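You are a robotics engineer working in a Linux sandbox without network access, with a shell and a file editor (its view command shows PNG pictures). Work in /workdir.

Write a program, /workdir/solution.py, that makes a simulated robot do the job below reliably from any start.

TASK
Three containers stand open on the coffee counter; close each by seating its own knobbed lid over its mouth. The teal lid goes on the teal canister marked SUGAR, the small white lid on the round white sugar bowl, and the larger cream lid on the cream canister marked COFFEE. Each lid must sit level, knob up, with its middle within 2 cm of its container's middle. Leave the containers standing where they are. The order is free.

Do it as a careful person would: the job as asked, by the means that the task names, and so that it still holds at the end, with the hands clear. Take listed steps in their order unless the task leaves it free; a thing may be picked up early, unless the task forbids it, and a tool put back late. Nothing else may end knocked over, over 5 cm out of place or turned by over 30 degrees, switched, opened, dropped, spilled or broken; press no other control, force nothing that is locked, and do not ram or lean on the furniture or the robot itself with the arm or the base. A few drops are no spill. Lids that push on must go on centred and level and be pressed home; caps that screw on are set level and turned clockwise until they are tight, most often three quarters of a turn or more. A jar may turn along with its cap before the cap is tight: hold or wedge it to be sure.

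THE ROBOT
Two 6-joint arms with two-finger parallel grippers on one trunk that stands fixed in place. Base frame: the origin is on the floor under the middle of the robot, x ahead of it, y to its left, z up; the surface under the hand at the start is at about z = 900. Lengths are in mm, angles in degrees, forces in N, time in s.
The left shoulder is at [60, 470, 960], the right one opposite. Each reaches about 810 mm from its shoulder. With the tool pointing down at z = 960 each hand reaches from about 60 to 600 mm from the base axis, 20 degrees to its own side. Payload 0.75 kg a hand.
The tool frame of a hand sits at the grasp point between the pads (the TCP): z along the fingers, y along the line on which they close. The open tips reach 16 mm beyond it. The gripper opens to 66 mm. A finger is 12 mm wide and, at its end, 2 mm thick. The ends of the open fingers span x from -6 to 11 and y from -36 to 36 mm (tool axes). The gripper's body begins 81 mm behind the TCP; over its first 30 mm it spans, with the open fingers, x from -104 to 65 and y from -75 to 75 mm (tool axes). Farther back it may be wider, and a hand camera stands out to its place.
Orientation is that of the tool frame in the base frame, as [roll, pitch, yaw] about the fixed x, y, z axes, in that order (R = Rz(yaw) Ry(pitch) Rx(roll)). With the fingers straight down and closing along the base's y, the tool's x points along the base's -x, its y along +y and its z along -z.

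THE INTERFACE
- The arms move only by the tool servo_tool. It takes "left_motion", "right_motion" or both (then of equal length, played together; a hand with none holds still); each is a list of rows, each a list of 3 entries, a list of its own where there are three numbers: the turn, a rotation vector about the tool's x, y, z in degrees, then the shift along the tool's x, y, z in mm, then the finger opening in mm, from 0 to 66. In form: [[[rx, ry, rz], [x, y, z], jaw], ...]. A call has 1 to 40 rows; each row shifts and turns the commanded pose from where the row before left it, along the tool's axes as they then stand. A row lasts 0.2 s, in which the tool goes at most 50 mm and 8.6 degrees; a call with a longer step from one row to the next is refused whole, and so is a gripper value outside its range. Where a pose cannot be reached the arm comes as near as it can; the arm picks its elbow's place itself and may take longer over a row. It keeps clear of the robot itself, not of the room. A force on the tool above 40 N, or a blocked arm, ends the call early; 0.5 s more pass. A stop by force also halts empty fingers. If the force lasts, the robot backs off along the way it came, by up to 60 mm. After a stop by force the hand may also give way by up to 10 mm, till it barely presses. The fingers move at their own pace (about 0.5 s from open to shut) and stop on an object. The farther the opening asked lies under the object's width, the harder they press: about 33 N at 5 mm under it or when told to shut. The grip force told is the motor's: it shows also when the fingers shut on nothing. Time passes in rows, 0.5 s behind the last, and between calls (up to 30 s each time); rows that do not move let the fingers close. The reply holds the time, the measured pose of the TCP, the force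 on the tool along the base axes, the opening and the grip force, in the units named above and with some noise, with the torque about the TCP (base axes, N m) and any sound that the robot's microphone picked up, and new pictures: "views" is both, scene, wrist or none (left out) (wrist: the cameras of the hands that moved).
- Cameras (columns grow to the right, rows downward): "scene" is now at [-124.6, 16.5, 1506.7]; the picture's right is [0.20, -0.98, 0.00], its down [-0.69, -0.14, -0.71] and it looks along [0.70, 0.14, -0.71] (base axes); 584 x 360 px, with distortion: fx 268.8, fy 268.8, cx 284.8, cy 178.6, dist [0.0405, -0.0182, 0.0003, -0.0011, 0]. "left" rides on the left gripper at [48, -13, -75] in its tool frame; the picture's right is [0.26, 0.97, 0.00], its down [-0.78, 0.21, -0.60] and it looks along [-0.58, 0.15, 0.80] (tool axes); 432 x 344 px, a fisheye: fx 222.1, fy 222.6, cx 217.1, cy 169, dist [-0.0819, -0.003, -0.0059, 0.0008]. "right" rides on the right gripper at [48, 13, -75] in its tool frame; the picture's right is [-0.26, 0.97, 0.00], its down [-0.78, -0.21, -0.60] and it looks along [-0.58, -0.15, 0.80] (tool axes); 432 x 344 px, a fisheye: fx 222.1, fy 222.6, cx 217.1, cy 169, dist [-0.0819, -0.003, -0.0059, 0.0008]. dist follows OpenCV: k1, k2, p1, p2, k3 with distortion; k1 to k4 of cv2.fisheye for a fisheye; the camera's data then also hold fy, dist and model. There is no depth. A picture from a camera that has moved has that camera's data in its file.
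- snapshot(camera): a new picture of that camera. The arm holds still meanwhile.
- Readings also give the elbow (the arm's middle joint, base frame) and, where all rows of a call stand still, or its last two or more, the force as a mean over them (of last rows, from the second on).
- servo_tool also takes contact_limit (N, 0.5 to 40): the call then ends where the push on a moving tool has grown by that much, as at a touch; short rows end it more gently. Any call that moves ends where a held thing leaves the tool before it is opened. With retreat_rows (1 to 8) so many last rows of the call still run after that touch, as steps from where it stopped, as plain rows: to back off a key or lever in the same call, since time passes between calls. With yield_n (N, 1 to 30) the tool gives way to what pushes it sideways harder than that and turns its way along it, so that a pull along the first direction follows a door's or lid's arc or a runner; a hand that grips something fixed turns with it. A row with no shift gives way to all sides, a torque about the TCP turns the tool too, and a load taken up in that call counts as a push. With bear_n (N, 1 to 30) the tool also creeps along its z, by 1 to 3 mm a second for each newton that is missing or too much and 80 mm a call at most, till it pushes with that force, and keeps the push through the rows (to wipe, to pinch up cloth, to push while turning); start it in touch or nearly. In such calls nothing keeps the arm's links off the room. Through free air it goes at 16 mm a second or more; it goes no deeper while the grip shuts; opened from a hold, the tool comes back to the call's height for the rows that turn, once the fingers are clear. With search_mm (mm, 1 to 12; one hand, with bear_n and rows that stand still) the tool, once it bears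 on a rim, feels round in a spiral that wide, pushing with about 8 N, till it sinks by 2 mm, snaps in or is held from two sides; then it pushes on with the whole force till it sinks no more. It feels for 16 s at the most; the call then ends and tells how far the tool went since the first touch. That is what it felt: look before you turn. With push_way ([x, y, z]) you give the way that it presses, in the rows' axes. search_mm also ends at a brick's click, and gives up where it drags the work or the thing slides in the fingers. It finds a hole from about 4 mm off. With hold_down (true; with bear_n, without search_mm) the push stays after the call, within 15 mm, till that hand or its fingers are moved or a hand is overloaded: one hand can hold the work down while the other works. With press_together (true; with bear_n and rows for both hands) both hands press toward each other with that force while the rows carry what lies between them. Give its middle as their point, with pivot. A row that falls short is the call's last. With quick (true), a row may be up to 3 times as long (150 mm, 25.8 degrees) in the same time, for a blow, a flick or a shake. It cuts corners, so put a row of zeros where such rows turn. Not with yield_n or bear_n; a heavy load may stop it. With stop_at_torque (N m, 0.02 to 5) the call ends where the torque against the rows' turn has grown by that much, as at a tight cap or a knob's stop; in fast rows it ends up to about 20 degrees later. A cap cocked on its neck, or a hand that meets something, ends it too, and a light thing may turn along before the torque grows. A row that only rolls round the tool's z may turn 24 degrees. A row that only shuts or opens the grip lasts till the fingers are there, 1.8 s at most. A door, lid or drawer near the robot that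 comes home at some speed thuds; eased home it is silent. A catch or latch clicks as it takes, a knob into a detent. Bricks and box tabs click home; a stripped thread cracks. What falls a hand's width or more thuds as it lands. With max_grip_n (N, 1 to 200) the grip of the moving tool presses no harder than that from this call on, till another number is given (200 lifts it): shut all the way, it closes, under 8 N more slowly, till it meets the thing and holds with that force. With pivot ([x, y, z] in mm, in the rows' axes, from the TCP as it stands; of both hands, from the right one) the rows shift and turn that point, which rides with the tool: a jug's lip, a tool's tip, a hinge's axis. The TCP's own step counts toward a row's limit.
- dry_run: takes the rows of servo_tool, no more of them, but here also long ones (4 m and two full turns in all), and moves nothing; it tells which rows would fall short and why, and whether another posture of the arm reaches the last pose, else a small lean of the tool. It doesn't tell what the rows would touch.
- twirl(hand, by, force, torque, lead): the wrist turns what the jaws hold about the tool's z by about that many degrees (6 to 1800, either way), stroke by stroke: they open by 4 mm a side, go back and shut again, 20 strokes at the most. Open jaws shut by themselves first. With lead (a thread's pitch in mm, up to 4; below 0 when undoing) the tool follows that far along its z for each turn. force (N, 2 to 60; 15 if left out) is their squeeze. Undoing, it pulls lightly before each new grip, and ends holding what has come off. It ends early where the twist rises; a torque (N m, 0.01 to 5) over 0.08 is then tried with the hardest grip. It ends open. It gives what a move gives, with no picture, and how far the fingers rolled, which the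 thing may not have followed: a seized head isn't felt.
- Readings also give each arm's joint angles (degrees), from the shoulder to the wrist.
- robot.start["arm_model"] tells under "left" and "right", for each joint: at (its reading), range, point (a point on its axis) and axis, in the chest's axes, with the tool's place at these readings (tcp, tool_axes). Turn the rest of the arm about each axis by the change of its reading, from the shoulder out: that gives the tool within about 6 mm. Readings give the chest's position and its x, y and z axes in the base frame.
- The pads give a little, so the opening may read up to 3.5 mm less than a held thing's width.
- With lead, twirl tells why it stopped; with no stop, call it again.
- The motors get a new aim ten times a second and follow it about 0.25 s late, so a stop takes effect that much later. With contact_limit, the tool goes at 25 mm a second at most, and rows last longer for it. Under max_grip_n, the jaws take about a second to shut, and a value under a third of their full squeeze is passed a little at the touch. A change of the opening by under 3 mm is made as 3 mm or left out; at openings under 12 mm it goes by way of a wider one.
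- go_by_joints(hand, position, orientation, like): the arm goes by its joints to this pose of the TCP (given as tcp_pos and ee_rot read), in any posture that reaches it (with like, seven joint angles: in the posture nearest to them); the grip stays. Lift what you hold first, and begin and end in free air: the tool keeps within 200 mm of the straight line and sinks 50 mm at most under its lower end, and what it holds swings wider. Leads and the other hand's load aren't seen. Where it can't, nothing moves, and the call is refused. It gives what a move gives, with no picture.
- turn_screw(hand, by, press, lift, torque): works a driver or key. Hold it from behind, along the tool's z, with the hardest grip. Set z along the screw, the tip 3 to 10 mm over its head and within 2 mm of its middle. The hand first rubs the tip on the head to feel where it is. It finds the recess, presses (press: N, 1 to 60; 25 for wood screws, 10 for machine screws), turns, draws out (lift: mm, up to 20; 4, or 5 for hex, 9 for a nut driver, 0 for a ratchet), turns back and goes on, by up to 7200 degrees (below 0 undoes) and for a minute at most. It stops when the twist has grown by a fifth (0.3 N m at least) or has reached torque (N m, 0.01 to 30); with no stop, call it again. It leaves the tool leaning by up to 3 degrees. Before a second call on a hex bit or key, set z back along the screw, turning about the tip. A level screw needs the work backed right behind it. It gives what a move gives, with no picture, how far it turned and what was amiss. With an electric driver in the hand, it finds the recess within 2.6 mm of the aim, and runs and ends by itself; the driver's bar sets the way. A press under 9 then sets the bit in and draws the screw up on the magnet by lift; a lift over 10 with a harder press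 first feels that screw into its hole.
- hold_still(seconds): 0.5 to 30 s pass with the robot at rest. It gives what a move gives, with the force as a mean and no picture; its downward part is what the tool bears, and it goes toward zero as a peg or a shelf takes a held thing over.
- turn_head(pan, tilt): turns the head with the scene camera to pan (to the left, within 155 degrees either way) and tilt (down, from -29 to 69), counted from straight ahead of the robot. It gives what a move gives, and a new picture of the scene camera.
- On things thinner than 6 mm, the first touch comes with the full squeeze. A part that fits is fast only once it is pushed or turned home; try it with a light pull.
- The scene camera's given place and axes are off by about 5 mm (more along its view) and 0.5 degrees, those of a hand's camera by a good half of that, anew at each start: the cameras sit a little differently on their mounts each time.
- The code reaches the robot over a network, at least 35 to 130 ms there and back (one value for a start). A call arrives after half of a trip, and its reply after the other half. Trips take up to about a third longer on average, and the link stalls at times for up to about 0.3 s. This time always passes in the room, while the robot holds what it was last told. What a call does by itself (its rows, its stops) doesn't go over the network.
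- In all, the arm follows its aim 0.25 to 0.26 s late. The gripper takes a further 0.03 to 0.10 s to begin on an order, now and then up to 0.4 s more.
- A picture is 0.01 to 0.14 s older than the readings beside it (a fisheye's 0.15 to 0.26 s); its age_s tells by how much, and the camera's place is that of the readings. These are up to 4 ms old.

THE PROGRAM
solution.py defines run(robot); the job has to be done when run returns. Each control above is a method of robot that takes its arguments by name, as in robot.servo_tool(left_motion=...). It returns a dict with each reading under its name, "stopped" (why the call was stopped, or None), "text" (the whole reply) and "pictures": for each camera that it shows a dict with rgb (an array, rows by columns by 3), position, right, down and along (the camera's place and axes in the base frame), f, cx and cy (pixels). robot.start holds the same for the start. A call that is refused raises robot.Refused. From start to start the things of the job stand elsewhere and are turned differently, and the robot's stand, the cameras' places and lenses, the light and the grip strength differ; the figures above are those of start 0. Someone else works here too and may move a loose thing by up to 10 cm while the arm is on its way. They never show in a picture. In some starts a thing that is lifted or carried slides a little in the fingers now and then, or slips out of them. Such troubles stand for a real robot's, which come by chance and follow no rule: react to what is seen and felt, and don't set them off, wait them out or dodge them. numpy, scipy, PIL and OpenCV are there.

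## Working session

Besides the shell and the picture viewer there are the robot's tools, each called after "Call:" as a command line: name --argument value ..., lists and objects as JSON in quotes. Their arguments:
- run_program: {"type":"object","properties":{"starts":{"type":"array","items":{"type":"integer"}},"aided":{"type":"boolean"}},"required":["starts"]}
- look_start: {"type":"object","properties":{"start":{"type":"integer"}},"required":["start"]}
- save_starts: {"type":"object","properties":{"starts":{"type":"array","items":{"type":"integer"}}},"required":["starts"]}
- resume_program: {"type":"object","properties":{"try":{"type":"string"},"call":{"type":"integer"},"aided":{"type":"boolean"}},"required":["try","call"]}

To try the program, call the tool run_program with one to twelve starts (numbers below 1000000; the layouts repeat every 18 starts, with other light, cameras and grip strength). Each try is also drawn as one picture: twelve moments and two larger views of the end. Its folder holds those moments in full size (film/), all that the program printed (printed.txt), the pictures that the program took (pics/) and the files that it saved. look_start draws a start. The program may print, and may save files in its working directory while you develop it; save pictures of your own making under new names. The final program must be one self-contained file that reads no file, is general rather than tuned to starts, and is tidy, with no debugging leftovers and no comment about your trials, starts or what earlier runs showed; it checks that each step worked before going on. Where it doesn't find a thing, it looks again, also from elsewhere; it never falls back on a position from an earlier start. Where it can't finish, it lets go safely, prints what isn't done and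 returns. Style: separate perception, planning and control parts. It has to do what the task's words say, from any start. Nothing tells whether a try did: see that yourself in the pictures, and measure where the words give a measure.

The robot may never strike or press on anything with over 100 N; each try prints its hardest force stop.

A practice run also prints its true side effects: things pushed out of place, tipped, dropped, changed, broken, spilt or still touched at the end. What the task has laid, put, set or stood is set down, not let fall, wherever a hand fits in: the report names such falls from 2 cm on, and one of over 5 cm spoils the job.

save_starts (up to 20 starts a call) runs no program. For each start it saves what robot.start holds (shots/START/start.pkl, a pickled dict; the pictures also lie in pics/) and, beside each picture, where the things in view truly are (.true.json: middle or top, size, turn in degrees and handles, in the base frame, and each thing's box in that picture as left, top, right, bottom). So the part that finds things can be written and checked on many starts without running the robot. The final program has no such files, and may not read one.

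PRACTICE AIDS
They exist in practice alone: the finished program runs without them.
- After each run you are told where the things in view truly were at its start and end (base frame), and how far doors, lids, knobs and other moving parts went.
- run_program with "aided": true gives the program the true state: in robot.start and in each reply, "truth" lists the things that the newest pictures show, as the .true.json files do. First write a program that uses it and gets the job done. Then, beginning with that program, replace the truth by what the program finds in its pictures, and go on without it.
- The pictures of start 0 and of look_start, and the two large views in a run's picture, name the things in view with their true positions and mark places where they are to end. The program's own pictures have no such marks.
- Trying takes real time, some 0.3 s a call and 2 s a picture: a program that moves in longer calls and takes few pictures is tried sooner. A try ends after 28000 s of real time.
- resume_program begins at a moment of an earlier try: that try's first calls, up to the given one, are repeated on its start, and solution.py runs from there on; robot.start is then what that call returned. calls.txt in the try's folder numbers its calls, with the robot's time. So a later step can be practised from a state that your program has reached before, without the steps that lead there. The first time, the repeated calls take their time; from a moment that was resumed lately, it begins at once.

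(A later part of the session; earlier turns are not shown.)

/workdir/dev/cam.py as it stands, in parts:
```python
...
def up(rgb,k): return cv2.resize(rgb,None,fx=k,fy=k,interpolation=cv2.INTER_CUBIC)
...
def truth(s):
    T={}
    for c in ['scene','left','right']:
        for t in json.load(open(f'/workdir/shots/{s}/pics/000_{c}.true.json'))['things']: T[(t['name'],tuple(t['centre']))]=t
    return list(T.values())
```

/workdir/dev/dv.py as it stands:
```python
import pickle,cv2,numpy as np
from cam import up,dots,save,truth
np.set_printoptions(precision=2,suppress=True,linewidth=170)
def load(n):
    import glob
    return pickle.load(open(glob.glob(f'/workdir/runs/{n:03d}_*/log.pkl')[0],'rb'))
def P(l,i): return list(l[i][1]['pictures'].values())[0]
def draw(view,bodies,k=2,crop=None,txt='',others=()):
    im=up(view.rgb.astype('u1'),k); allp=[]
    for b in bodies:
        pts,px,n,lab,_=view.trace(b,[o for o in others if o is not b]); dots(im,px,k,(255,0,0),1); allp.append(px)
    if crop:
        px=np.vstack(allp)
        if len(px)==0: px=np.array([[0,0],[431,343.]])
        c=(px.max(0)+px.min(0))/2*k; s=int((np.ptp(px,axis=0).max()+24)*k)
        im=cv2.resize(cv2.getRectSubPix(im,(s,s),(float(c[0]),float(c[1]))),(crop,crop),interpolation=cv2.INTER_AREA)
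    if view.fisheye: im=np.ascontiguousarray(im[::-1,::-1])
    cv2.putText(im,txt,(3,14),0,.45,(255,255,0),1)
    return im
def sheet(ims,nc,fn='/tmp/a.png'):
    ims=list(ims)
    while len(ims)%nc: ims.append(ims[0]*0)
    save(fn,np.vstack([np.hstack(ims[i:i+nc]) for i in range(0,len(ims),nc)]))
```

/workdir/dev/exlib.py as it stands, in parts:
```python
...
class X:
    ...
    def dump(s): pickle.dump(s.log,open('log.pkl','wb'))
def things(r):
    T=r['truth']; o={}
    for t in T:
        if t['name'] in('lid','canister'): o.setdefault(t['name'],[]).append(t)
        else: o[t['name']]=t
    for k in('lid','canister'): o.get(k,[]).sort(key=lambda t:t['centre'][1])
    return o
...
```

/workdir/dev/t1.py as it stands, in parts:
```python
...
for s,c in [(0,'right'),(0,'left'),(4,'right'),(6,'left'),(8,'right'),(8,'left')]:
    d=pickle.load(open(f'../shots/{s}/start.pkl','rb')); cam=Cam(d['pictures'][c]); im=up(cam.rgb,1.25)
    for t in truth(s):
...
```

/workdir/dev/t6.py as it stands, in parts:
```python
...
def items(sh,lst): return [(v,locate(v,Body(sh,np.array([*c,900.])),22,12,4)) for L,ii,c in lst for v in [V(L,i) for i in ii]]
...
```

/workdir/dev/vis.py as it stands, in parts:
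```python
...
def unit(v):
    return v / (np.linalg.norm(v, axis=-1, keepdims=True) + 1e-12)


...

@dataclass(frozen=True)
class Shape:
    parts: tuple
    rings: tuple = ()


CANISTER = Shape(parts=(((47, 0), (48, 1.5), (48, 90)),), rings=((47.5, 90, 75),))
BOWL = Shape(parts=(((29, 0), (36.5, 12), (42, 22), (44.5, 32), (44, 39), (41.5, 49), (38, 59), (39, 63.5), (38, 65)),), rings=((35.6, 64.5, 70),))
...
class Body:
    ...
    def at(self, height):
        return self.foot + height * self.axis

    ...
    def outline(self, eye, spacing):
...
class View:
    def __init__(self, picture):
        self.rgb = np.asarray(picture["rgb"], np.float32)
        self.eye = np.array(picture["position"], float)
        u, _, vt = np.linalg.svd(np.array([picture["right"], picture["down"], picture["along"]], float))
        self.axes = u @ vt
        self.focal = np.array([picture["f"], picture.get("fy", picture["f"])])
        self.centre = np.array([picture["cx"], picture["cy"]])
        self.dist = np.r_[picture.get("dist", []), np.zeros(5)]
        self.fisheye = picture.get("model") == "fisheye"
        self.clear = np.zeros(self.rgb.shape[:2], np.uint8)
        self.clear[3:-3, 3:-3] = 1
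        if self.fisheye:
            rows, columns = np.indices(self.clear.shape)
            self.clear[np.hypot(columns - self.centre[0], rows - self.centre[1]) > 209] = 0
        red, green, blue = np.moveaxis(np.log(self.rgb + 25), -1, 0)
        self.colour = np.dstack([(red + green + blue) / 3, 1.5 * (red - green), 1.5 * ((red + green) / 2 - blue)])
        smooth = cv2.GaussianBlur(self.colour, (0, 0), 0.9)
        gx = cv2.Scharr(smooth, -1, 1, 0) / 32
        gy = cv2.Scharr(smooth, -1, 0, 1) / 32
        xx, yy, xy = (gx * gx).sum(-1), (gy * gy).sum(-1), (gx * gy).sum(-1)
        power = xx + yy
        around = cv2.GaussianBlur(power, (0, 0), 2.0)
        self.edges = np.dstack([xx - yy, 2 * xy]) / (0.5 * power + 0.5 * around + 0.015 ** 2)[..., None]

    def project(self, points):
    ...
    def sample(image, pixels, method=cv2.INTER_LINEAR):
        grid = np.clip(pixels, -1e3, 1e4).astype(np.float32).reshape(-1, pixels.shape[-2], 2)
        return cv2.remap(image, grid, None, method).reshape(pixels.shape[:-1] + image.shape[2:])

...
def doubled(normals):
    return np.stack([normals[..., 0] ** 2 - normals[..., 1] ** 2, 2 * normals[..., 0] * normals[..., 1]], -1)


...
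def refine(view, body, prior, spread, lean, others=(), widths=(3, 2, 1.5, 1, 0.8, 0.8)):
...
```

View /tmp/a.png

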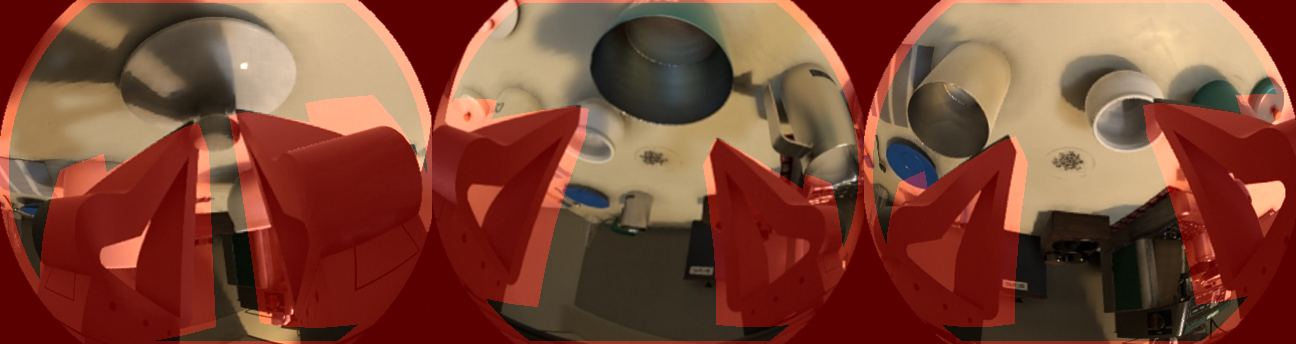

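```bash
cd /workdir/dev; python3 - <<'E'
s=open('vis.py').read()
a=s.index("CANISTER = "); b=s.index("@dataclass\nclass Body")
s=s[:a]+'''CANISTER = Shape(parts=(((47.5, 0), (48.4, 1.5), (48, 90)),), rings=((47.6, 90.2, 75),), skin=(48, 50), spot=(0, 90))
BOWL = Shape(parts=(((28, 0), (35.5, 12), (42, 22), (44.5, 31), (44.2, 39), (41.4, 49), (37.5, 59), (39, 63.5), (37.6, 65)),),
             rings=((35.6, 64.3, 70),), skin=(43, 44), spot=(0, 65))
CAP = Shape(parts=(((50.5, 0), (50.5, 16.1), (47.1, 19.8), (30, 23.2), (5, 25.5)),
                   ((6.6, 34), (10, 36.3), (10.7, 38.6), (9.8, 42.4), (7.6, 43.9))), skin=(32, 23), spot=(0, 41))
PLUG = Shape(parts=(((38.6, 6.5), (39, 8.2), (38.3, 9.9), (25, 14.9), (6, 19.5)),
                    ((6.2, 25), (8.9, 28), (9.5, 31.3), (8.8, 34), (5.1, 36))), skin=(26, 14), spot=(0, 33))

FINGER = (((13, -1, 18), (13, 6, 18), (-4, -1, 18), (-12, -1, -60), (24, 24, -28), (0, 40, -80)),
          ((22, 20, -26), (22, 44, -26), (0, 60, -80), (-12, 20, -60)))


'''+s[b:]
s=s.replace("    rings: tuple = ()\n","    skin: tuple\n    spot: tuple\n    rings: tuple = ()\n")
s+='''

def sweep(view, shape, area, height, count):
    (x0, x1), (y0, y1) = area
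    grid = np.stack(np.meshgrid(np.arange(x0, x1, 4.0), np.arange(y0, y1, 4.0), [height], indexing="ij"), -1)[:, :, 0]
    scores = np.zeros(grid.shape[:2], np.float32)
    edges = view.edges * view.clear[..., None]
    for i, j in itertools.product(range(0, grid.shape[0], 20), range(0, grid.shape[1], 20)):
        tile = grid[i:i + 20, j:j + 20]
        middle = tile.mean((0, 1))
        points, tangents, _ = Body(shape, middle).outline(view.eye, 7.0)
        along = unit(view.project(points + 0.1 * tangents) - view.project(points))
        met = view.sample(edges, view.project(points - middle + tile[:, :, None]))
        scores[i:i + 20, j:j + 20] = np.maximum(-(met * doubled(along)).sum(-1), -0.3).mean(-1)
    peaks = np.argwhere((scores == cv2.dilate(scores, np.ones((7, 7), np.uint8))) & (scores > 0.15))
    return [grid[tuple(p)] for p in sorted(peaks, key=lambda p: -scores[tuple(p)])[:count]]


def tints(view, body):
    toward = unit(np.cross(body.axis, np.cross(view.eye - body.foot, body.axis)))
    beside = np.cross(body.axis, toward)
    arc = np.linspace(-1.2, 1.2, 15)[:, None]
    circle = np.linspace(0, 2 * np.pi, 24, endpoint=False)[:, None]
    def median(radius, height, angles):
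        pixels = view.project(body.at(height) + radius * (np.cos(angles) * toward + np.sin(angles) * beside))
        return np.median(view.sample(view.colour, pixels), axis=0)
    return median(*body.shape.skin, arc), median(4 if body.shape.spot[1]<50 else 20, body.shape.spot[1], circle), median(75,0,circle)
'''
open('vis.py','w').write(s)
E
cat > t7.py <<'E'
from vis import *; from dv import *
import time,glob,sys
SH={'canister':CANISTER,'sugar bowl':BOWL,'lid':CAP,'sugar bowl lid':PLUG}; rows=[]
for d in sorted(glob.glob('../shots/*')):
    s=int(d.split('/')[-1]); v=View(pickle.load(open(d+'/start.pkl','rb'))['pictures']['scene']); T=truth(s)
    g=np.stack(np.meshgrid(np.arange(330,600,10.),np.arange(-400,400,10.),[900.]),-1).reshape(-1,3); c=v.sample(v.colour,v.project(g)); ref=np.median(c[c[:,0]>np.median(c[:,0])],axis=0)
    for n,sh in SH.items():
        tt=sorted([np.array(t['centre']) for t in T if t['name']==n],key=lambda c:-c[1]); got=set()
        for rank,p in enumerate(sweep(v,sh,((160,760),(-520,520)),900,8)):
            b=Body(sh,p); f=refine(v,b,b,[10,10,.3],.2,widths=(1.5,1,.7)); sk,sp,ar=tints(v,f)
            k=[i for i,t in enumerate(tt) if np.linalg.norm((t-f.foot)[:2])<28]
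            if k and k[0] in got: continue
            got|=set(k)
            rows.append((s,n,k[0] if k else -1,rank,f.support,*(sk-ref),*(sp-ref),*(ar-ref),*((f.foot-tt[k[0]])[:2] if k else f.foot[:2])))
pickle.dump(rows,open('/tmp/rows.pkl','wb'))
E
cat > t8.py <<'E'
from dv import *
rows=pickle.load(open('/tmp/rows.pkl','rb'))
for n in ('canister','sugar bowl','lid','sugar bowl lid'):
    for k in (0,1):
        A=np.array([r[3:] for r in rows if r[1]==n and r[2]==k and (r[4]>.6 or 'lid' in n)])
        if len(A): print(n,k,len(A)); print(np.percentile(A,[0,50,100],axis=0))
    print(' false'); print(np.array(sorted([r[3:] for r in rows if r[1]==n and r[2]<0],key=lambda r:-r[1])[:4]))
E
```

```text
(no output)
```

Call:
save_starts --starts '[20,38,56,74,92,110,128,146,29,47,65,83,101,119,137,30,48,66,84,102]'

```text
shots/20: start.pkl, pics/000_scene.true.json, pics/000_right.true.json, pics/000_left.true.json
shots/38: start.pkl, pics/000_scene.true.json, pics/000_right.true.json, pics/000_left.true.json
shots/56: start.pkl, pics/000_scene.true.json, pics/000_right.true.json, pics/000_left.true.json
shots/74: start.pkl, pics/000_scene.true.json, pics/000_right.true.json, pics/000_left.true.json
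shots/92: start.pkl, pics/000_scene.true.json, pics/000_right.true.json, pics/000_left.true.json
shots/110: start.pkl, pics/000_scene.true.json, pics/000_right.true.json, pics/000_left.true.json
shots/128: start.pkl, pics/000_scene.true.json, pics/000_right.true.json, pics/000_left.true.json
shots/146: start.pkl, pics/000_scene.true.json, pics/000_right.true.json, pics/000_left.true.json
shots/29: start.pkl, pics/000_scene.true.json, pics/000_right.true.json, pics/000_left.true.json
shots/47: start.pkl, pics/000_scene.true.json, pics/000_right.true.json, pics/000_left.true.json
shots/65: start.pkl, pics/000_scene.true.json, pics/000_right.true.json, pics/000_left.true.json
shots/83: start.pkl, pics/000_scene.true.json, pics/000_right.true.json, pics/000_left.true.json
shots/101: start.pkl, pics/000_scene.true.json, pics/000_right.true.json, pics/000_left.true.json
shots/119: start.pkl, pics/000_scene.true.json, pics/000_right.true.json, pics/000_left.true.json
shots/137: start.pkl, pics/000_scene.true.json, pics/000_right.true.json, pics/000_left.true.json
shots/30: start.pkl, pics/000_scene.true.json, pics/000_right.true.json, pics/000_left.true.json
shots/48: start.pkl, pics/000_scene.true.json, pics/000_right.true.json, pics/000_left.true.json
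shots/66: start.pkl, pics/000_scene.true.json, pics/000_right.true.json, pics/000_left.true.json
shots/84: start.pkl, pics/000_scene.true.json, pics/000_right.true.json, pics/000_left.true.json
shots/102: start.pkl, pics/000_scene.true.json, pics/000_right.true.json, pics/000_left.true.json
```

```bash
cd /workdir/dev; time python3 t7.py; python3 t8.py
```

```text
canister 0 31
[[ 0.    0.61 -0.87 -0.64 -0.56 -1.41 -0.25 -0.42 -0.53 -0.11 -0.18 -4.74 -5.79]
 [ 0.    0.71 -0.7  -0.56 -0.37 -0.97 -0.17 -0.35 -0.23 -0.02 -0.01  4.94  2.36]
 [ 2.    0.88 -0.44 -0.2  -0.19 -0.72 -0.08 -0.19 -0.1   0.02  0.07 16.22  9.08]]
canister 1 33
[[  0.     0.6   -0.73  -0.02  -0.08  -1.49  -0.12  -0.37  -0.62  -0.03  -0.09 -10.79  -7.06]
 [  1.     0.74  -0.19  -0.    -0.    -0.88  -0.04  -0.15  -0.11  -0.01  -0.01   1.14   2.86]
 [  5.     0.85  -0.04   0.02   0.03  -0.72  -0.02  -0.1   -0.07   0.01   0.02  18.82  14.5 ]]
 false
[[  7.     0.7   -0.93  -0.05  -0.16  -1.31  -0.11  -0.32  -0.55  -0.    -0.07 555.4    8.04]
 [  3.     0.63  -0.75  -0.6   -0.46  -0.91  -0.14  -0.24  -0.57  -0.07  -0.11 498.28  63.26]
 [  3.     0.62  -1.01  -0.07  -0.17  -1.39  -0.09  -0.33  -0.2    0.01   0.02 578.25  19.82]
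 [  2.     0.62  -0.93  -0.42  -0.31  -1.11  -0.12  -0.28  -0.82  -0.04  -0.04 496.68  68.76]]
sugar bowl 0 33
[[  0.     0.6   -0.25  -0.06  -0.2   -0.72  -0.08  -0.27  -0.36  -0.02  -0.06  -9.99 -10.81]
 [  0.     0.67  -0.1   -0.02  -0.08  -0.43  -0.05  -0.21  -0.13   0.     0.01   3.29   0.74]
 [  3.     0.84   0.06   0.03   0.02  -0.28   0.01  -0.07  -0.03   0.05   0.13  21.41   9.73]]
 false
[[  1.     0.65  -0.9   -0.47  -0.25  -0.98  -0.24  -0.34  -0.61  -0.01   0.01 443.83  67.14]
 [  0.     0.63  -0.96  -0.51  -0.27  -0.93  -0.41  -0.34  -0.56  -0.     0.03 443.14  62.32]
 [  0.     0.62  -0.87  -0.52  -0.28  -0.86  -0.48  -0.39  -0.52  -0.01   0.   430.57  62.13]
 [  2.     0.61  -0.88  -0.53  -0.32  -0.99  -0.25  -0.36  -0.45   0.    -0.01 438.64  57.6 ]]
lid 0 38
[[  0.     0.49  -0.67  -0.78  -0.58  -0.42   0.16   0.27  -0.05  -0.01  -0.02 -13.21 -19.76]
 [  0.     0.74  -0.48  -0.7   -0.5   -0.24   0.25   0.4    0.03   0.01   0.01   2.53   2.27]
 [  0.     0.93  -0.33  -0.63  -0.36  -0.09   0.36   0.56   0.16   0.03   0.08  16.85  11.61]]
lid 1 38
[[  1.     0.5   -0.31  -0.05  -0.21  -0.59   0.21   0.28  -0.22  -0.05  -0.13 -16.11  -7.19]
 [  3.5    0.67   0.04  -0.    -0.03  -0.39   0.28   0.42  -0.05  -0.01  -0.03  -2.42   4.02]
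 [  7.     0.75   0.14   0.07   0.16  -0.28   0.35   0.59   0.02   0.02   0.06  12.01  18.65]]
 false
[[  2.     0.7   -1.48  -0.12  -0.92  -1.54  -0.34  -1.19  -1.02  -0.01  -0.21 651.47 449.45]
 [  1.     0.7   -1.05  -0.07  -0.42  -0.59   0.33   0.25  -0.14   0.01   0.02 590.37 409.17]
 [  1.     0.68  -0.79  -0.23  -0.4   -0.62  -0.21  -0.36  -0.05  -0.01   0.   414.45  30.85]
 [  1.     0.68  -1.12  -0.09  -0.43  -0.63   0.41   0.41  -0.36  -0.01  -0.04 534.61 403.59]]
sugar bowl lid 0 38
[[  0.     0.46  -0.2   -0.15  -0.49  -0.35  -0.17  -0.52  -0.27  -0.07  -0.19 -20.14  -8.37]
 [  0.     0.76   0.12  -0.06  -0.21   0.13  -0.05  -0.19  -0.03  -0.01  -0.03   1.9    2.48]
 [  1.     0.82   0.19   0.04   0.07   0.22   0.06   0.08   0.07   0.04   0.11  14.73  10.33]]
 false
[[  1.     0.73  -0.69  -0.    -0.13  -0.65  -0.01  -0.05  -0.14   0.01   0.04 527.85 -20.36]
 [  1.     0.73  -0.37  -0.05  -0.21  -0.04  -0.02  -0.13  -0.13   0.01   0.02 595.83 -91.15]
 [  2.     0.71  -1.01   0.05   0.01  -1.71  -0.03  -0.12  -0.79   0.03   0.   742.43 492.87]
 [  2.     0.7   -0.94   0.04  -0.02  -1.59   0.01  -0.12  -0.64   0.03   0.06 744.89 475.16]]
real	0m39.844s
user	0m39.630s
sys	0m0.123s
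```

```bash
cd /workdir/dev; cat > p1.py <<'E'
"""Closes two canisters and a sugar bowl, each with its own knobbed lid.

The head camera finds the things. As the hands' readings are off by more than a lid's play, the
empty hand first measures the mouth from the very pose in which it will set the lid on. It then
takes the lid by the knob, measures it in the fingers with the same camera, seats it and checks it.

Lengths are in mm. Poses are (position, rotation matrix) in the base frame.
"""
import itertools
from dataclasses import dataclass, field, replace

import cv2
import numpy as np
from scipy.spatial.transform import Rotation

UP = np.array([0.0, 0.0, 1.0])
HANDS = ("left", "right")
COUNTER = 900.0
WORK_AREA = ((160, 760), (-540, 540))


class Trouble(Exception):
    """A step did not work out as planned."""


def unit(v):
    return v / (np.linalg.norm(v, axis=-1, keepdims=True) + 1e-12)


def turn(rotvec):
    return Rotation.from_rotvec(rotvec).as_matrix()


def rotvec_of(matrix):
    return Rotation.from_matrix(matrix).as_rotvec()


def angle_between(a, b):
    return float(np.degrees(np.arctan2(np.linalg.norm(np.cross(a, b)), np.dot(a, b))))


def swing(a, b):
    """The smallest rotation that takes direction a to direction b."""
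    return turn(unit(np.cross(a, b)) * np.radians(angle_between(a, b)))


def level_distance(a, b):
    return np.linalg.norm((a - b)[..., :2], axis=-1)


# ----------------------------------------------------------------------------------------------
# The things
# ----------------------------------------------------------------------------------------------

@dataclass(frozen=True)
class Shape:
    """A body of revolution. All entries are (radius, height above the foot)."""
    parts: tuple        # profiles, from the bottom up
    skin: tuple         # a circle that shows the thing's own colour
    spot: tuple         # a circle on its knob or in its mouth
    lip: tuple = None   # the inner edge of an open mouth

    @property
    def radius(self):
        return max(r for r, _ in self.parts[0])

    @property
    def height(self):
        return self.parts[-1][-1][1]


CANISTER = Shape(parts=(((47.5, 0), (48.4, 1.5), (48, 90)),), skin=(48, 45), spot=(20, 90), lip=(47.6, 90.2))
BOWL = Shape(parts=(((28, 0), (35.5, 12), (42, 22), (44.5, 31), (44.2, 39), (41.4, 49), (37.5, 59), (39, 63.5),
                     (37.6, 65)),), skin=(43, 44), spot=(20, 65), lip=(35.6, 64.3))
CANISTER_LID = Shape(parts=(((50.5, 0), (50.5, 16.1), (47.1, 19.8), (30, 23.2), (5, 25.5)),
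                            ((6.6, 34), (10, 36.3), (10.7, 38.6), (9.8, 42.4), (7.6, 43.9))),
                     skin=(32, 23), spot=(4, 41))
BOWL_LID = Shape(parts=(((38.6, 6.5), (39, 8.2), (38.3, 9.9), (25, 14.9), (6, 19.5)),
                        ((6.2, 25), (8.9, 28), (9.5, 31.3), (8.8, 34), (5.1, 36))),
                 skin=(26, 14), spot=(4, 33))

# Colours are ranges of (lightness, redness, yellowness), relative to the counter.
TEAL = ((-1.3, -1.2, -1.0), (0.0, -0.3, 0.0))
CREAM = ((-0.55, -0.12, -0.25), (0.35, 0.12, 0.3))
WHITE = ((-0.4, -0.2, -0.6), (0.4, 0.08, 0.1))
WOOD = ((-0.9, 0.13, 0.15), (0.15, 0.6, 0.9))
DARK_MOUTH = ((-1.9, -0.3, -0.55), (-0.55, 0.1, 0.0))
PALE_MOUTH = ((-0.85, -0.15, -0.45), (-0.18, 0.08, 0.02))


@dataclass(frozen=True)
class Kind:
    name: str
    shape: Shape
    skin: tuple
    spot: tuple


@dataclass(frozen=True)
class Pair:
    """A container and its lid."""
    container: Kind
    lid: Kind
    sink: float     # how far the foot of the seated lid lies below the rim
    knob: float     # height of the knob's widest part above the lid's foot
    grip: tuple     # where the knob belongs in the tool frame

    @property
    def seat(self):
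        return self.container.shape.height - self.sink

    @property
    def closed(self):
        """The container with the lid on, as one thing."""
        lid, container = self.lid.shape, self.container.shape
        raised = tuple(tuple((r, z + self.seat) for r, z in part) for part in lid.parts)
        shape = Shape(container.parts + raised, container.skin, (lid.spot[0], lid.spot[1] + self.seat))
        return Kind("closed " + self.container.name, shape, self.container.skin, self.lid.spot)


PAIRS = (
    Pair(Kind("sugar bowl", BOWL, WHITE, PALE_MOUTH), Kind("white lid", BOWL_LID, WHITE, WHITE),
         sink=6.5, knob=31.3, grip=(1.5, 0, 7.5)),
    Pair(Kind("COFFEE canister", CANISTER, CREAM, DARK_MOUTH), Kind("cream lid", CANISTER_LID, CREAM, WOOD),
         sink=16.0, knob=39.0, grip=(1.5, 0, 5)),
    Pair(Kind("SUGAR canister", CANISTER, TEAL, DARK_MOUTH), Kind("teal lid", CANISTER_LID, TEAL, WOOD),
         sink=16.0, knob=39.0, grip=(1.5, 0, 5)),
)


@dataclass
class Body:
    """A shape at a place. Support is the share of its outline that a picture bore out."""
    shape: Shape
    foot: np.ndarray
    axis: np.ndarray = field(default_factory=UP.copy)
    support: float = 0.0

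    def at(self, height):
        return self.foot + height * self.axis

    @property
    def top(self):
        return self.at(self.shape.height)

    def moved(self, shift, rotation=np.eye(3), pivot=np.zeros(3)):
        return replace(self, foot=pivot + rotation @ (self.foot - pivot) + shift, axis=rotation @ self.axis)

    def hides(self, points, eye, grow=-0.6):
        """Which points the body, thickened by grow, covers from the eye."""
        rays = eye - points
        steps = np.minimum(np.geomspace(1.0, 260.0, 50)[:, None], np.linalg.norm(rays, axis=1))
        probe = points + unit(rays) * steps[..., None] - self.foot
        z = probe @ self.axis
        r = np.sqrt(np.maximum((probe * probe).sum(-1) - z * z, 0))
        hidden = np.zeros(len(points), bool)
        for part in self.shape.parts:
            radii, heights = np.array(part).T
            within = (z > heights[0] - grow) & (z < heights[-1] + grow)
            hidden |= (within & (r < np.interp(z, heights, radii) + grow)).any(0)
        return hidden

    def outline(self, eye, spacing):
        """Points and tangents along the edges that the body shows to the eye."""
        height = (eye - self.foot) @ self.axis
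        toward = eye - self.at(height)
        reach = np.linalg.norm(toward) + 1e-6
        curves = [half_silhouette(part, reach, height) for part in self.shape.parts]
        if self.shape.lip:
            curves.append([((*self.shape.lip, 0), (*self.shape.lip, np.radians(72)))])
        points, tangents = map(np.vstack, zip(*(mirrored_samples(curve, spacing) for curve in curves)))
        frame = np.array([toward / reach, np.cross(self.axis, toward / reach), self.axis])
        points = points @ frame + self.foot
        shown = ~self.hides(points, eye)
        return points[shown], unit(tangents @ frame)[shown]


def half_silhouette(profile, reach, height):
    """One side of a profile's silhouette, as pieces between (radius, height, azimuth from the eye)."""
    r, z = np.array(profile, float).T
    cosine = (r[:-1] - np.diff(r) / np.diff(z) * (z[:-1] - height)) / reach
    limb = np.r_[np.pi * (height < z[0]), np.arccos(np.clip(cosine, -1, 1)), np.pi * (height > z[-1])]
    pieces = []
    for i in range(len(r)):
        pieces.append(((r[i], z[i], limb[i]), (r[i], z[i], limb[i + 1])))
        if i + 1 < len(r) and abs(cosine[i]) < 1:
            pieces.append(((r[i], z[i], limb[i + 1]), (r[i + 1], z[i + 1], limb[i + 1])))
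    return pieces


def mirrored_samples(pieces, spacing):
    """Evenly spaced points and tangents along such pieces and along their mirror image."""
    first, last = np.array(pieces, float).transpose(1, 0, 2)
    change = last - first
    length = np.sqrt(change[:, 0] ** 2 + change[:, 1] ** 2 + (first[:, 0] * change[:, 2]) ** 2) + 1e-9
    ends = np.cumsum(length)
    count = max(5, int(ends[-1] / spacing))
    along = (np.arange(count) + 0.5) / count * ends[-1]
    k = np.searchsorted(ends, along)
    r, z, phi = (last[k] - change[k] * ((ends[k] - along) / length[k])[:, None]).T
    dr, dz, dphi = change[k].T
    c, s = np.cos(phi), np.sin(phi)
    points, tangents = np.c_[r * c, r * s, z], np.c_[dr * c - r * s * dphi, dr * s + r * c * dphi, dz]
    return np.vstack([points, points * [1, -1, 1]]), np.vstack([tangents, tangents * [1, -1, 1]])


E
cat > p2.py <<'E'
# ----------------------------------------------------------------------------------------------
# Perception
# ----------------------------------------------------------------------------------------------

# Convex pieces round one finger, in the tool frame with y counted from its pad.
FINGER = (((13, -1, 18), (13, 6, 18), (-4, -1, 18), (-12, -1, -60), (24, 24, -28), (0, 40, -80)),
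          ((22, 20, -26), (22, 44, -26), (0, 60, -80), (-12, 20, -60)))
FISHEYE_FIELD = 0.94    # radius of the usable picture, in focal lengths
SURE = 0.5              # support from which a fit is believed


def sample(image, pixels, method=cv2.INTER_LINEAR):
    if pixels.size == 0:
        return np.zeros(pixels.shape[:-1] + image.shape[2:])
    grid = np.clip(pixels, -1e3, 1e4).astype(np.float32).reshape(-1, pixels.shape[-2], 2)
    return cv2.remap(image, grid, None, method).reshape(pixels.shape[:-1] + image.shape[2:])


def doubled(directions):
    """Directions with their angle doubled, so that opposite ones become equal."""
    x, y = directions[..., 0], directions[..., 1]
    return np.stack([x * x - y * y, 2 * x * y], -1)


def counter_grid(step):
    (x0, x1), (y0, y1) = WORK_AREA
    x, y = np.meshgrid(np.arange(x0, x1, step), np.arange(y0, y1, step), indexing="ij")
    return np.dstack([x, y, np.full(x.shape, COUNTER)])


class View:
    """A picture with its camera."""

    def __init__(self, picture):
        self.eye = np.array(picture["position"], float)
        self.axes = Rotation.from_matrix([picture["right"], picture["down"], picture["along"]]).as_matrix()
        self.focal = np.array([picture["f"], picture.get("fy", picture["f"])])
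        self.centre = np.array([picture["cx"], picture["cy"]])
        self.dist = np.r_[picture.get("dist", []), np.zeros(5)]
        self.fisheye = picture.get("model") == "fisheye"

        red, green, blue = np.moveaxis(np.log(np.asarray(picture["rgb"], np.float32) + 25), -1, 0)
        self.colour = np.dstack([(red + green + blue) / 3, 1.5 * (red - green), 1.5 * ((red + green) / 2 - blue)])
        smooth = cv2.GaussianBlur(self.colour, (0, 0), 0.9)
        gx, gy = cv2.Scharr(smooth, -1, 1, 0) / 32, cv2.Scharr(smooth, -1, 0, 1) / 32
        xx, yy, xy = (gx * gx).sum(-1), (gy * gy).sum(-1), (gx * gy).sum(-1)
        contrast = (xx + yy + cv2.GaussianBlur(xx + yy, (0, 0), 2.0)) / 2
        self.edges = np.dstack([xx - yy, 2 * xy]) / (contrast + 0.015 ** 2)[..., None]

        self.clear = np.zeros(red.shape, np.uint8)
        self.clear[3:-3, 3:-3] = 1
        if self.fisheye:
            rows, columns = np.indices(red.shape)
            self.clear[np.hypot(columns - self.centre[0], rows - self.centre[1]) > FISHEYE_FIELD * self.focal[0]] = 0
        self.counter_colour = self.measure_counter()

    def measure_counter(self):
        pixels = self.project(counter_grid(10.0)).reshape(-1, 2)
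        colours = sample(self.colour, pixels[self.shows(pixels)])
        if len(colours) < 20:
            colours = self.colour[self.clear > 0]
        return np.median(colours[colours[:, 0] >= np.percentile(colours[:, 0], 60)], axis=0)

    def project(self, points):
        x, y, z = np.moveaxis((points - self.eye) @ self.axes.T, -1, 0)
        k = self.dist
        if self.fisheye:
            r = np.hypot(x, y) + 1e-9
            t = np.arctan2(r, z)
            t2 = np.minimum(t * t, 2.0)
            gain = t * (1 + t2 * (k[0] + t2 * (k[1] + t2 * (k[2] + t2 * k[3])))) / r
            u, v = x * gain, y * gain
        else:
            x, y = x / np.maximum(z, 1.0), y / np.maximum(z, 1.0)
            r2 = np.minimum(x * x + y * y, 3.0)
            gain = 1 + r2 * (k[0] + r2 * (k[1] + r2 * k[4]))
            u = x * gain + 2 * k[2] * x * y + k[3] * (r2 + 2 * x * x)
            v = y * gain + 2 * k[3] * x * y + k[2] * (r2 + 2 * y * y)
        return np.stack([u, v], -1) * self.focal + self.centre

    def shows(self, pixels):
        return sample(self.clear, pixels, cv2.INTER_NEAREST) > 0

    def pixel_size(self, point):
        return np.linalg.norm(point - self.eye) / self.focal[0]

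    def mask_fingers(self, pose, gap):
        between = np.linspace(0, 1, 6)[:, None]
        for side, piece in itertools.product((1, -1), FINGER):
            corners = (np.array(piece) + [0, gap / 2, 0]) * [1, side, 1] @ pose[1].T + pose[0]
            for a, b, c in itertools.combinations(corners, 3):
                border = np.vstack([a + between * (b - a), b + between * (c - b), c + between * (a - c)])
                cv2.fillPoly(self.clear, [np.round(self.project(border)).astype(np.int32)], 0)

    def normals(self, points, tangents):
        along = unit(self.project(points + 0.1 * tangents) - self.project(points))
        return np.c_[-along[:, 1], along[:, 0]]

    def trace(self, body, others=(), step=3.0):
        """The visible outline of a body: its points, their pixels and their normals in the picture."""
        points, tangents = body.outline(self.eye, step * self.pixel_size(body.top))
        pixels = self.project(points)
        shown = self.shows(pixels)
        for other in others:
            shown &= ~other.hides(points, self.eye, 1.5 * self.pixel_size(other.top))
        if shown.mean() < 0.35:
            shown[:] = False
        return points[shown], pixels[shown], self.normals(points, tangents)[shown]

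    def edge_offsets(self, pixels, normals, span):
        """Where edges cross each normal, and how clear they are, from 0 to 1."""
        offsets = np.arange(-span - 1.5, span + 1.51, 0.5)
        along = np.c_[normals[:, 1], -normals[:, 0]][:, None]
        across = pixels[:, None] + offsets[:, None] * normals[:, None]
        profile = np.mean([sample(self.colour, across + t * along, cv2.INTER_CUBIC)
                           for t in (-1.5, -0.5, 0.5, 1.5)], axis=0)
        slope = np.linalg.norm(profile[:, 4:] + profile[:, 3:-1] - profile[:, 1:-3] - profile[:, :-4], axis=-1) / 3
        before, here, after = slope[:, :-2], slope[:, 1:-1], slope[:, 2:]
        shift = 0.25 * (before - after) / np.minimum(before - 2 * here + after, -1e-9)
        strongest = cv2.dilate(here, np.ones((1, 11), np.uint8)) + 1e-9
        strength = ((here >= before) & (here > after)) * here ** 2 / (here ** 2 + 0.012 ** 2) * here / strongest
        return offsets[3:-3] + np.clip(shift, -0.5, 0.5), strength

    def colour_misfit(self, kind, body, shifts=np.zeros(3)):
        """How far the colours at the body, or at shifted copies of it, lie outside those of the kind."""
        toward = unit(np.cross(body.axis, np.cross(self.eye - body.foot, body.axis)))
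        misfit = 0.0
        for (radius, height), arc, (low, high) in ((kind.shape.skin, 1.2, kind.skin),
                                                   (kind.shape.spot, 2.8, kind.spot)):
            angles = np.linspace(-arc, arc, 9)[:, None]
            circle = body.at(height) + radius * (np.cos(angles) * toward + np.sin(angles) * np.cross(body.axis, toward))
            seen = np.median(sample(self.colour, self.project(circle + shifts[..., None, :])), axis=-2)
            seen = seen - self.counter_colour
            misfit = misfit + np.abs(seen - np.clip(seen, low, high)) @ [0.15 if self.fisheye else 0.6, 1, 0.6]
        return misfit


def refine(view, body, prior, spread, lean, others=(), widths=(3, 2, 1.5, 1, 0.8, 0.8)):
    """Pulls a body's outline onto the nearest edges. Spread and lean (degrees) tie it to the prior."""
    first = unit(np.cross(prior.axis, [0.0, 1.0, 0.1]))
    hinges = np.array([first, np.cross(prior.axis, first)])
    stiffness = np.diag(np.r_[np.ones(3) / spread, np.ones(2) / np.radians(lean)] ** 2)
    for width in widths:
        points, pixels, normals = view.trace(body, others)
        if len(points) < 12:
            return replace(body, support=0.0)
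        pull = np.stack([((view.project(points + 0.1 * e) - pixels) * normals).sum(1) * 10 for e in np.eye(3)], 1)
        jacobian = np.c_[pull, np.cross(points - body.foot, pull) @ hinges.T]
        offsets, strength = view.edge_offsets(pixels, normals, np.ceil(2 * width + 2))
        drift = np.r_[body.foot - prior.foot, hinges @ np.cross(prior.axis, body.axis)]
        step = np.zeros(5)
        for _ in range(4):
            liking = strength * np.exp(-0.5 * ((offsets - (jacobian @ step)[:, None]) / width) ** 2)
            chosen = offsets[np.arange(len(points)), liking.argmax(1)]
            weighted = jacobian.T * liking.max(1) / width ** 2
            step = np.linalg.solve(weighted @ jacobian + stiffness, weighted @ chosen - stiffness @ drift)
        body = Body(body.shape, body.foot + step[:3], turn(step[3:] @ hinges) @ body.axis, liking.max(1).mean())
    return body


def judged(view, kind, body):
    """The fit, with its support cut down where the colours are not those of the kind."""
    return replace(body, support=body.support - 2 * float(view.colour_misfit(kind, body)))


def best_of(fits):
    best = max(fits, key=lambda body: body.support, default=None)
    return best if best and best.support >= SURE else None


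def likely_shifts(view, body, window, count):
    """Shifts within the window that lay the body's outline on edges."""
    points, _, normals = view.trace(body, step=6.0)
    if len(points) < 10:
        return []
    size = view.pixel_size(points.mean(0))
    sight = unit(points.mean(0) - view.eye)
    right = unit(np.cross(view.axes[1], sight))
    lateral, deep = (step * np.arange(-(window // step), window // step + 1)
                     for step in (max(2.5 * size, window / 20), 14 * size * size + 2))
    grid = np.stack(np.meshgrid(lateral, lateral, deep), -1).reshape(-1, 3)
    shifts = grid @ np.array([right, np.cross(sight, right), sight])
    edges = cv2.GaussianBlur(view.edges * view.clear[..., None], (0, 0), 1.2)
    scores = np.concatenate([(sample(edges, view.project(points + chunk[:, None])) * doubled(normals)).sum((1, 2))
                             for chunk in np.array_split(shifts, len(shifts) // 2000 + 1)])
    found = []
    for _ in range(count):
        best = np.argmax(scores)
        found.append(shifts[best])
        scores[np.linalg.norm((grid - grid[best]) * [1, 1, 0.3], axis=1) < 6 * size] = -np.inf
    return found


def locate(view, kind, guess, window, lean):
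    """The thing within window mm and about lean degrees of the guess, or None."""
    starts = [guess]
    for tilt in np.arange(7, lean + 1, 7):
        for azimuth in np.linspace(0, 2 * np.pi, 6, endpoint=False) + tilt:
            hinge = unit(np.cross(guess.axis, [np.cos(azimuth), np.sin(azimuth), 0]))
            starts.append(guess.moved(0, turn(np.radians(tilt) * hinge), guess.top))
    fits = [refine(view, start.moved(shift), start, window, lean)
            for start in starts for shift in likely_shifts(view, start, window, 5 if start is guess else 2)]
    return best_of([judged(view, kind, fit) for fit in fits])


def sweep(view, kind, count=4):
    """The likeliest places of an upright thing anywhere on the counter."""
    grid = counter_grid(4.0)
    scores = np.zeros(grid.shape[:2], np.float32)
    edges = view.edges * view.clear[..., None]
    for i, j in itertools.product(range(0, grid.shape[0], 25), range(0, grid.shape[1], 25)):
        tile = grid[i:i + 25, j:j + 25]
        body = Body(kind.shape, tile.mean((0, 1)))
        points, tangents = body.outline(view.eye, 8.0)
        met = sample(edges, view.project(points + (tile - body.foot)[:, :, None]))
        score = np.maximum((met * doubled(view.normals(points, tangents))).sum(-1), -0.3).mean(-1)
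        promising = score > 0.1
        if promising.any():
            score[promising] -= view.colour_misfit(kind, body, tile[promising] - body.foot)
        scores[i:i + 25, j:j + 25] = score
    peaks = np.argwhere((scores == cv2.dilate(scores, np.ones((7, 7), np.uint8))) & (scores > 0.1))
    return [Body(kind.shape, grid[i, j]) for i, j in sorted(peaks, key=lambda p: -scores[tuple(p)])[:count]]


def fit_standing(view, kind, guess, others=()):
    """Fits a thing that stands upright on the counter close to the guess."""
    spread, lean = (10.0, 3.0) if view.fisheye else (np.array([10, 10, 0.3]), 0.2)
    return judged(view, kind, refine(view, guess, guess, spread, lean, others, widths=(1.5, 1, 0.8)))


def overlap(a, b):
    return level_distance(a.foot, b.foot) < a.shape.radius + b.shape.radius - 18


def find_standing(view, kinds, known):
    """Finds things of these kinds on the counter beside the known bodies, the clearest first."""
    guesses = [(kind, guess) for kind in kinds for guess in sweep(view, kind)]
    found = {}
    while True:
        others = [*known, *found.values()]
        fits = [(kind, fit_standing(view, kind, guess, others)) for kind, guess in guesses
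                if kind not in found and not any(overlap(guess, other) for other in others)]
        kind, body = max(fits, key=lambda fit: fit[1].support, default=(None, None))
        if body is None or body.support < SURE:
            return found
        found[kind] = body


E
cat > t7.py <<'E'
exec(open('p1.py').read()+open('p2.py').read()); from dv import *
import time,glob,sys
N=['sugar bowl','sugar bowl lid','canister','lid','canister','lid']; K=[k for p in PAIRS for k in(p.container,p.lid)]
for d in sorted(glob.glob('../shots/*')):
    s=int(d.split('/')[-1]); v=View(pickle.load(open(d+'/start.pkl','rb'))['pictures']['scene']); T=truth(s); t0=time.time()
    F=find_standing(v,K+[p.closed for p in PAIRS],[]); o=f'{s:4}'
    for n,k in zip(N,K):
        if k in F: e=min(level_distance(np.array(t['centre']),F[k].foot) for t in T if t['name']==n); o+=f'  {F[k].support:.2f}/{e:3.0f}'+('!' if e>25 else ' ')
        else: o+='      -    '
    print(o,[(k.name,b.foot,round(b.support,2)) for k,b in F.items() if k not in K],round(time.time()-t0,1))
E
python3 t7.py
```

```text
   0      -      0.87/  2   0.82/  2   0.73/  5   0.56/  3   0.87/  3  [('closed sugar bowl', array([469.44,  29.26, 900.01]), np.float64(0.53))] 2.3
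   1  0.73/  7   0.81/  4   0.65/  7   0.67/  6   0.61/  9   0.89/  5  [] 2.5
  10  0.73/  4   0.77/  2   0.78/  3   0.73/  5   0.62/  1   0.78/  4  [] 2.2
 101  0.69/ 16   0.78/ 14   0.78/ 15   0.72/ 12   0.70/ 14   0.73/ 11  [] 2.3
 102  0.67/  7   0.75/283!  0.67/  8   0.59/ 10   0.55/  9   0.72/ 10  [] 2.3
  11  0.77/  5   0.82/  5   0.77/  5   0.71/  6   0.78/  5   0.89/  6  [] 2.3
 110  0.69/ 12   0.84/ 13   0.82/ 14   0.65/ 12   0.80/ 10   0.74/  8  [] 2.3
 119  0.66/ 11   0.79/ 10   0.69/  9   0.64/  9   0.70/ 10   0.75/  9  [('closed sugar bowl', array([514.17, 193.17, 900.01]), np.float64(0.56))] 2.3
  12  0.74/  3   0.76/  2   0.81/  3   0.69/  5   0.73/  4   0.80/  4  [] 2.3
 128  0.71/  8   0.81/  7   0.80/  6   0.62/  6   0.79/  7   0.78/  8  [] 2.3
  13  0.70/  1   0.83/  2   0.67/  2   0.68/  5   0.62/  3   0.79/  1  [] 2.3
 137  0.75/  5   0.80/  7   0.85/  5   0.70/  5   0.87/  7   0.88/  8  [('closed sugar bowl', array([567.27, 215.38, 900.  ]), np.float64(0.54))] 2.3
  14  0.56/ 30!  0.72/ 11   0.58/ 17   0.66/ 17   0.56/ 11   0.56/ 15  [] 2.3
 146  0.63/ 10   0.80/  8   0.80/ 10   0.69/ 10   0.86/  9   0.91/ 12  [] 2.2
  15  0.69/  5   0.84/  5   0.77/  7   0.75/ 10   0.79/  3   0.83/  4  [('closed sugar bowl', array([476.77, 230.87, 900.01]), np.float64(0.54))] 2.4
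  16  0.58/ 13   0.73/  9   0.71/ 13   0.58/ 16   0.64/  6   0.59/  9  [] 2.3
  17  0.65/ 18   0.84/ 12   0.74/ 14   0.73/ 11   0.71/ 15   0.75/ 11  [] 2.3
   2  0.72/ 21   0.85/ 15   0.87/ 18   0.70/ 11   0.90/ 17   0.93/ 18  [] 2.3
  20  0.71/ 22   0.83/ 16   0.84/ 19   0.70/ 13   0.87/ 17   0.91/ 18  [] 2.3
  29  0.70/ 17   0.84/ 12   0.86/ 16   0.77/  8   0.89/ 15   0.94/ 13  [] 2.2
   3  0.68/  4   0.84/  7   0.70/  6   0.66/  8   0.76/  8   0.84/  5  [] 2.2
  30  0.63/  7   0.79/  7   0.75/  5   0.68/  9   0.55/ 37!  0.87/ 10  [] 2.2
  38  0.72/  4   0.70/  6   0.69/  7   0.60/ 10   0.68/  3   0.72/  4  [] 2.4
   4  0.75/  5   0.86/  5   0.80/  7   0.69/ 11   0.58/ 29!  0.78/  4  [] 2.3
  47  0.66/  7   0.76/  9   0.61/ 10   0.74/  7   0.72/  9   0.66/  6  [] 2.3
  48  0.73/ 10   0.82/  9   0.68/ 13   0.76/  8   0.70/  7   0.82/  5  [] 2.3
   5  0.84/  8   0.78/  4   0.67/ 10   0.72/ 11   0.62/ 28!  0.71/  5  [] 2.3
  56  0.68/  8   0.70/  4   0.71/  4   0.59/  3   0.65/  8   0.65/  8  [] 2.3
   6  0.67/  2   0.70/  5   0.59/  1   0.61/  5   0.58/ 36!  0.54/ 11  [] 2.3
  65  0.71/  7   0.80/  7   0.79/ 10   0.68/ 10   0.73/  5   0.78/  5  [] 2.3
  66  0.67/  8   0.78/  7   0.85/  8   0.68/  6   0.68/  7   0.86/  5  [('closed COFFEE canister', array([ 593.42, -477.66,  900.  ]), np.float64(0.57))] 2.3
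   7  0.69/  8   0.81/  5   0.71/  9   0.69/  3   0.82/  7   0.83/  5  [] 2.2
  74  0.74/ 12   0.82/  9   0.85/ 10   0.64/  7   0.84/  9   0.85/ 10  [] 2.5
   8      -      0.73/  2   0.65/  5   0.70/  6   0.65/  2   0.79/  1  [] 2.2
  83  0.68/  5   0.77/  7   0.66/  7   0.71/ 10   0.67/  5   0.71/  4  [] 2.3
  84  0.64/  8   0.63/ 12   0.66/ 15   0.52/ 19   0.64/  6   0.62/  5  [] 2.3
   9  0.69/ 12   0.84/ 14   0.76/ 13   0.71/ 12   0.71/ 14   0.75/ 13  [('closed sugar bowl', array([530.5 , 126.3 , 899.99]), np.float64(0.53))] 2.3
  92  0.65/ 15   0.70/  9   0.62/ 12   0.62/ 11       -      0.54/ 21  [] 2.4
```

```bash
cd /workdir/dev; python3 - <<'E'
s=open('p2.py').read()
s=s.replace("""        red, green, blue = np.moveaxis(np.log(np.asarray(picture["rgb"], np.float32) + 25), -1, 0)
        self.colour = np.dstack([(red + green + blue) / 3, 1.5 * (red - green), 1.5 * ((red + green) / 2 - blue)])
""","""        self.rgb = np.asarray(picture["rgb"], np.float32) + 25
        self.colour = np.log(self.rgb) @ OPPONENT
""").replace("red.shape","self.rgb.shape[:2]")
s=s.replace("FISHEYE_FIELD = ","OPPONENT = np.float32([[1 / 3, 1.5, 0.75], [1 / 3, -1.5, 0.75], [1 / 3, 0, -1.5]])\nFISHEYE_FIELD = ",1)
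s=s.replace("""        profile = np.mean([sample(self.colour, across + t * along, cv2.INTER_CUBIC)
                           for t in (-1.5, -0.5, 0.5, 1.5)], axis=0)
""","""        profile = sum(sample(self.rgb, across + t * along, cv2.INTER_CUBIC) for t in (-1.5, -0.5, 0.5, 1.5))
        profile = profile / (profile.mean(1, keepdims=True) + 1) @ OPPONENT
""")
open('p2.py','w').write(s)
E
cat > t9.py <<'E'
from dv import *
import time,glob,sys
for gam in (1,1.5,2.2):
    exec(open('p1.py').read()+open('p2.py').read().replace("        profile = profile / (",f"        profile=np.maximum(profile-75,0)**{gam}\n        profile = profile / {gam} / ("))
    o=[]
    for d in sorted(glob.glob('../shots/*')):
        s=int(d.split('/')[-1]); v=View(pickle.load(open(d+'/start.pkl','rb'))['pictures']['scene']); k=PAIRS[2].lid
        if gam==1: globals()['g%d'%s]=sweep(v,k)[0].foot
        g=Body(k.shape,globals()['g%d'%s]); f=refine(v,g,g,60,.2); o.append((f.foot[2]-900,f.support))
    o=np.array(o); print(gam,o.mean(0),o.std(0),o.min(0),o.max(0))
ims=[]
for s in (102,84,92):
    ims.append(up(pickle.load(open(f'../shots/{s}/start.pkl','rb'))['pictures']['scene']['rgb'][60:280,80:420],1.55))
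sheet(ims,3)
E
python3 t9.py
```

```text
1 [-13.16   0.93] [7.33 0.03] [-30.27   0.89] [0.65 0.98]
1.5 [-8.63  0.87] [7.45 0.03] [-25.99   0.82] [5.47 0.93]
2.2 [-3.46  0.8 ] [7.49 0.03] [-20.51   0.74] [11.91  0.88]
```

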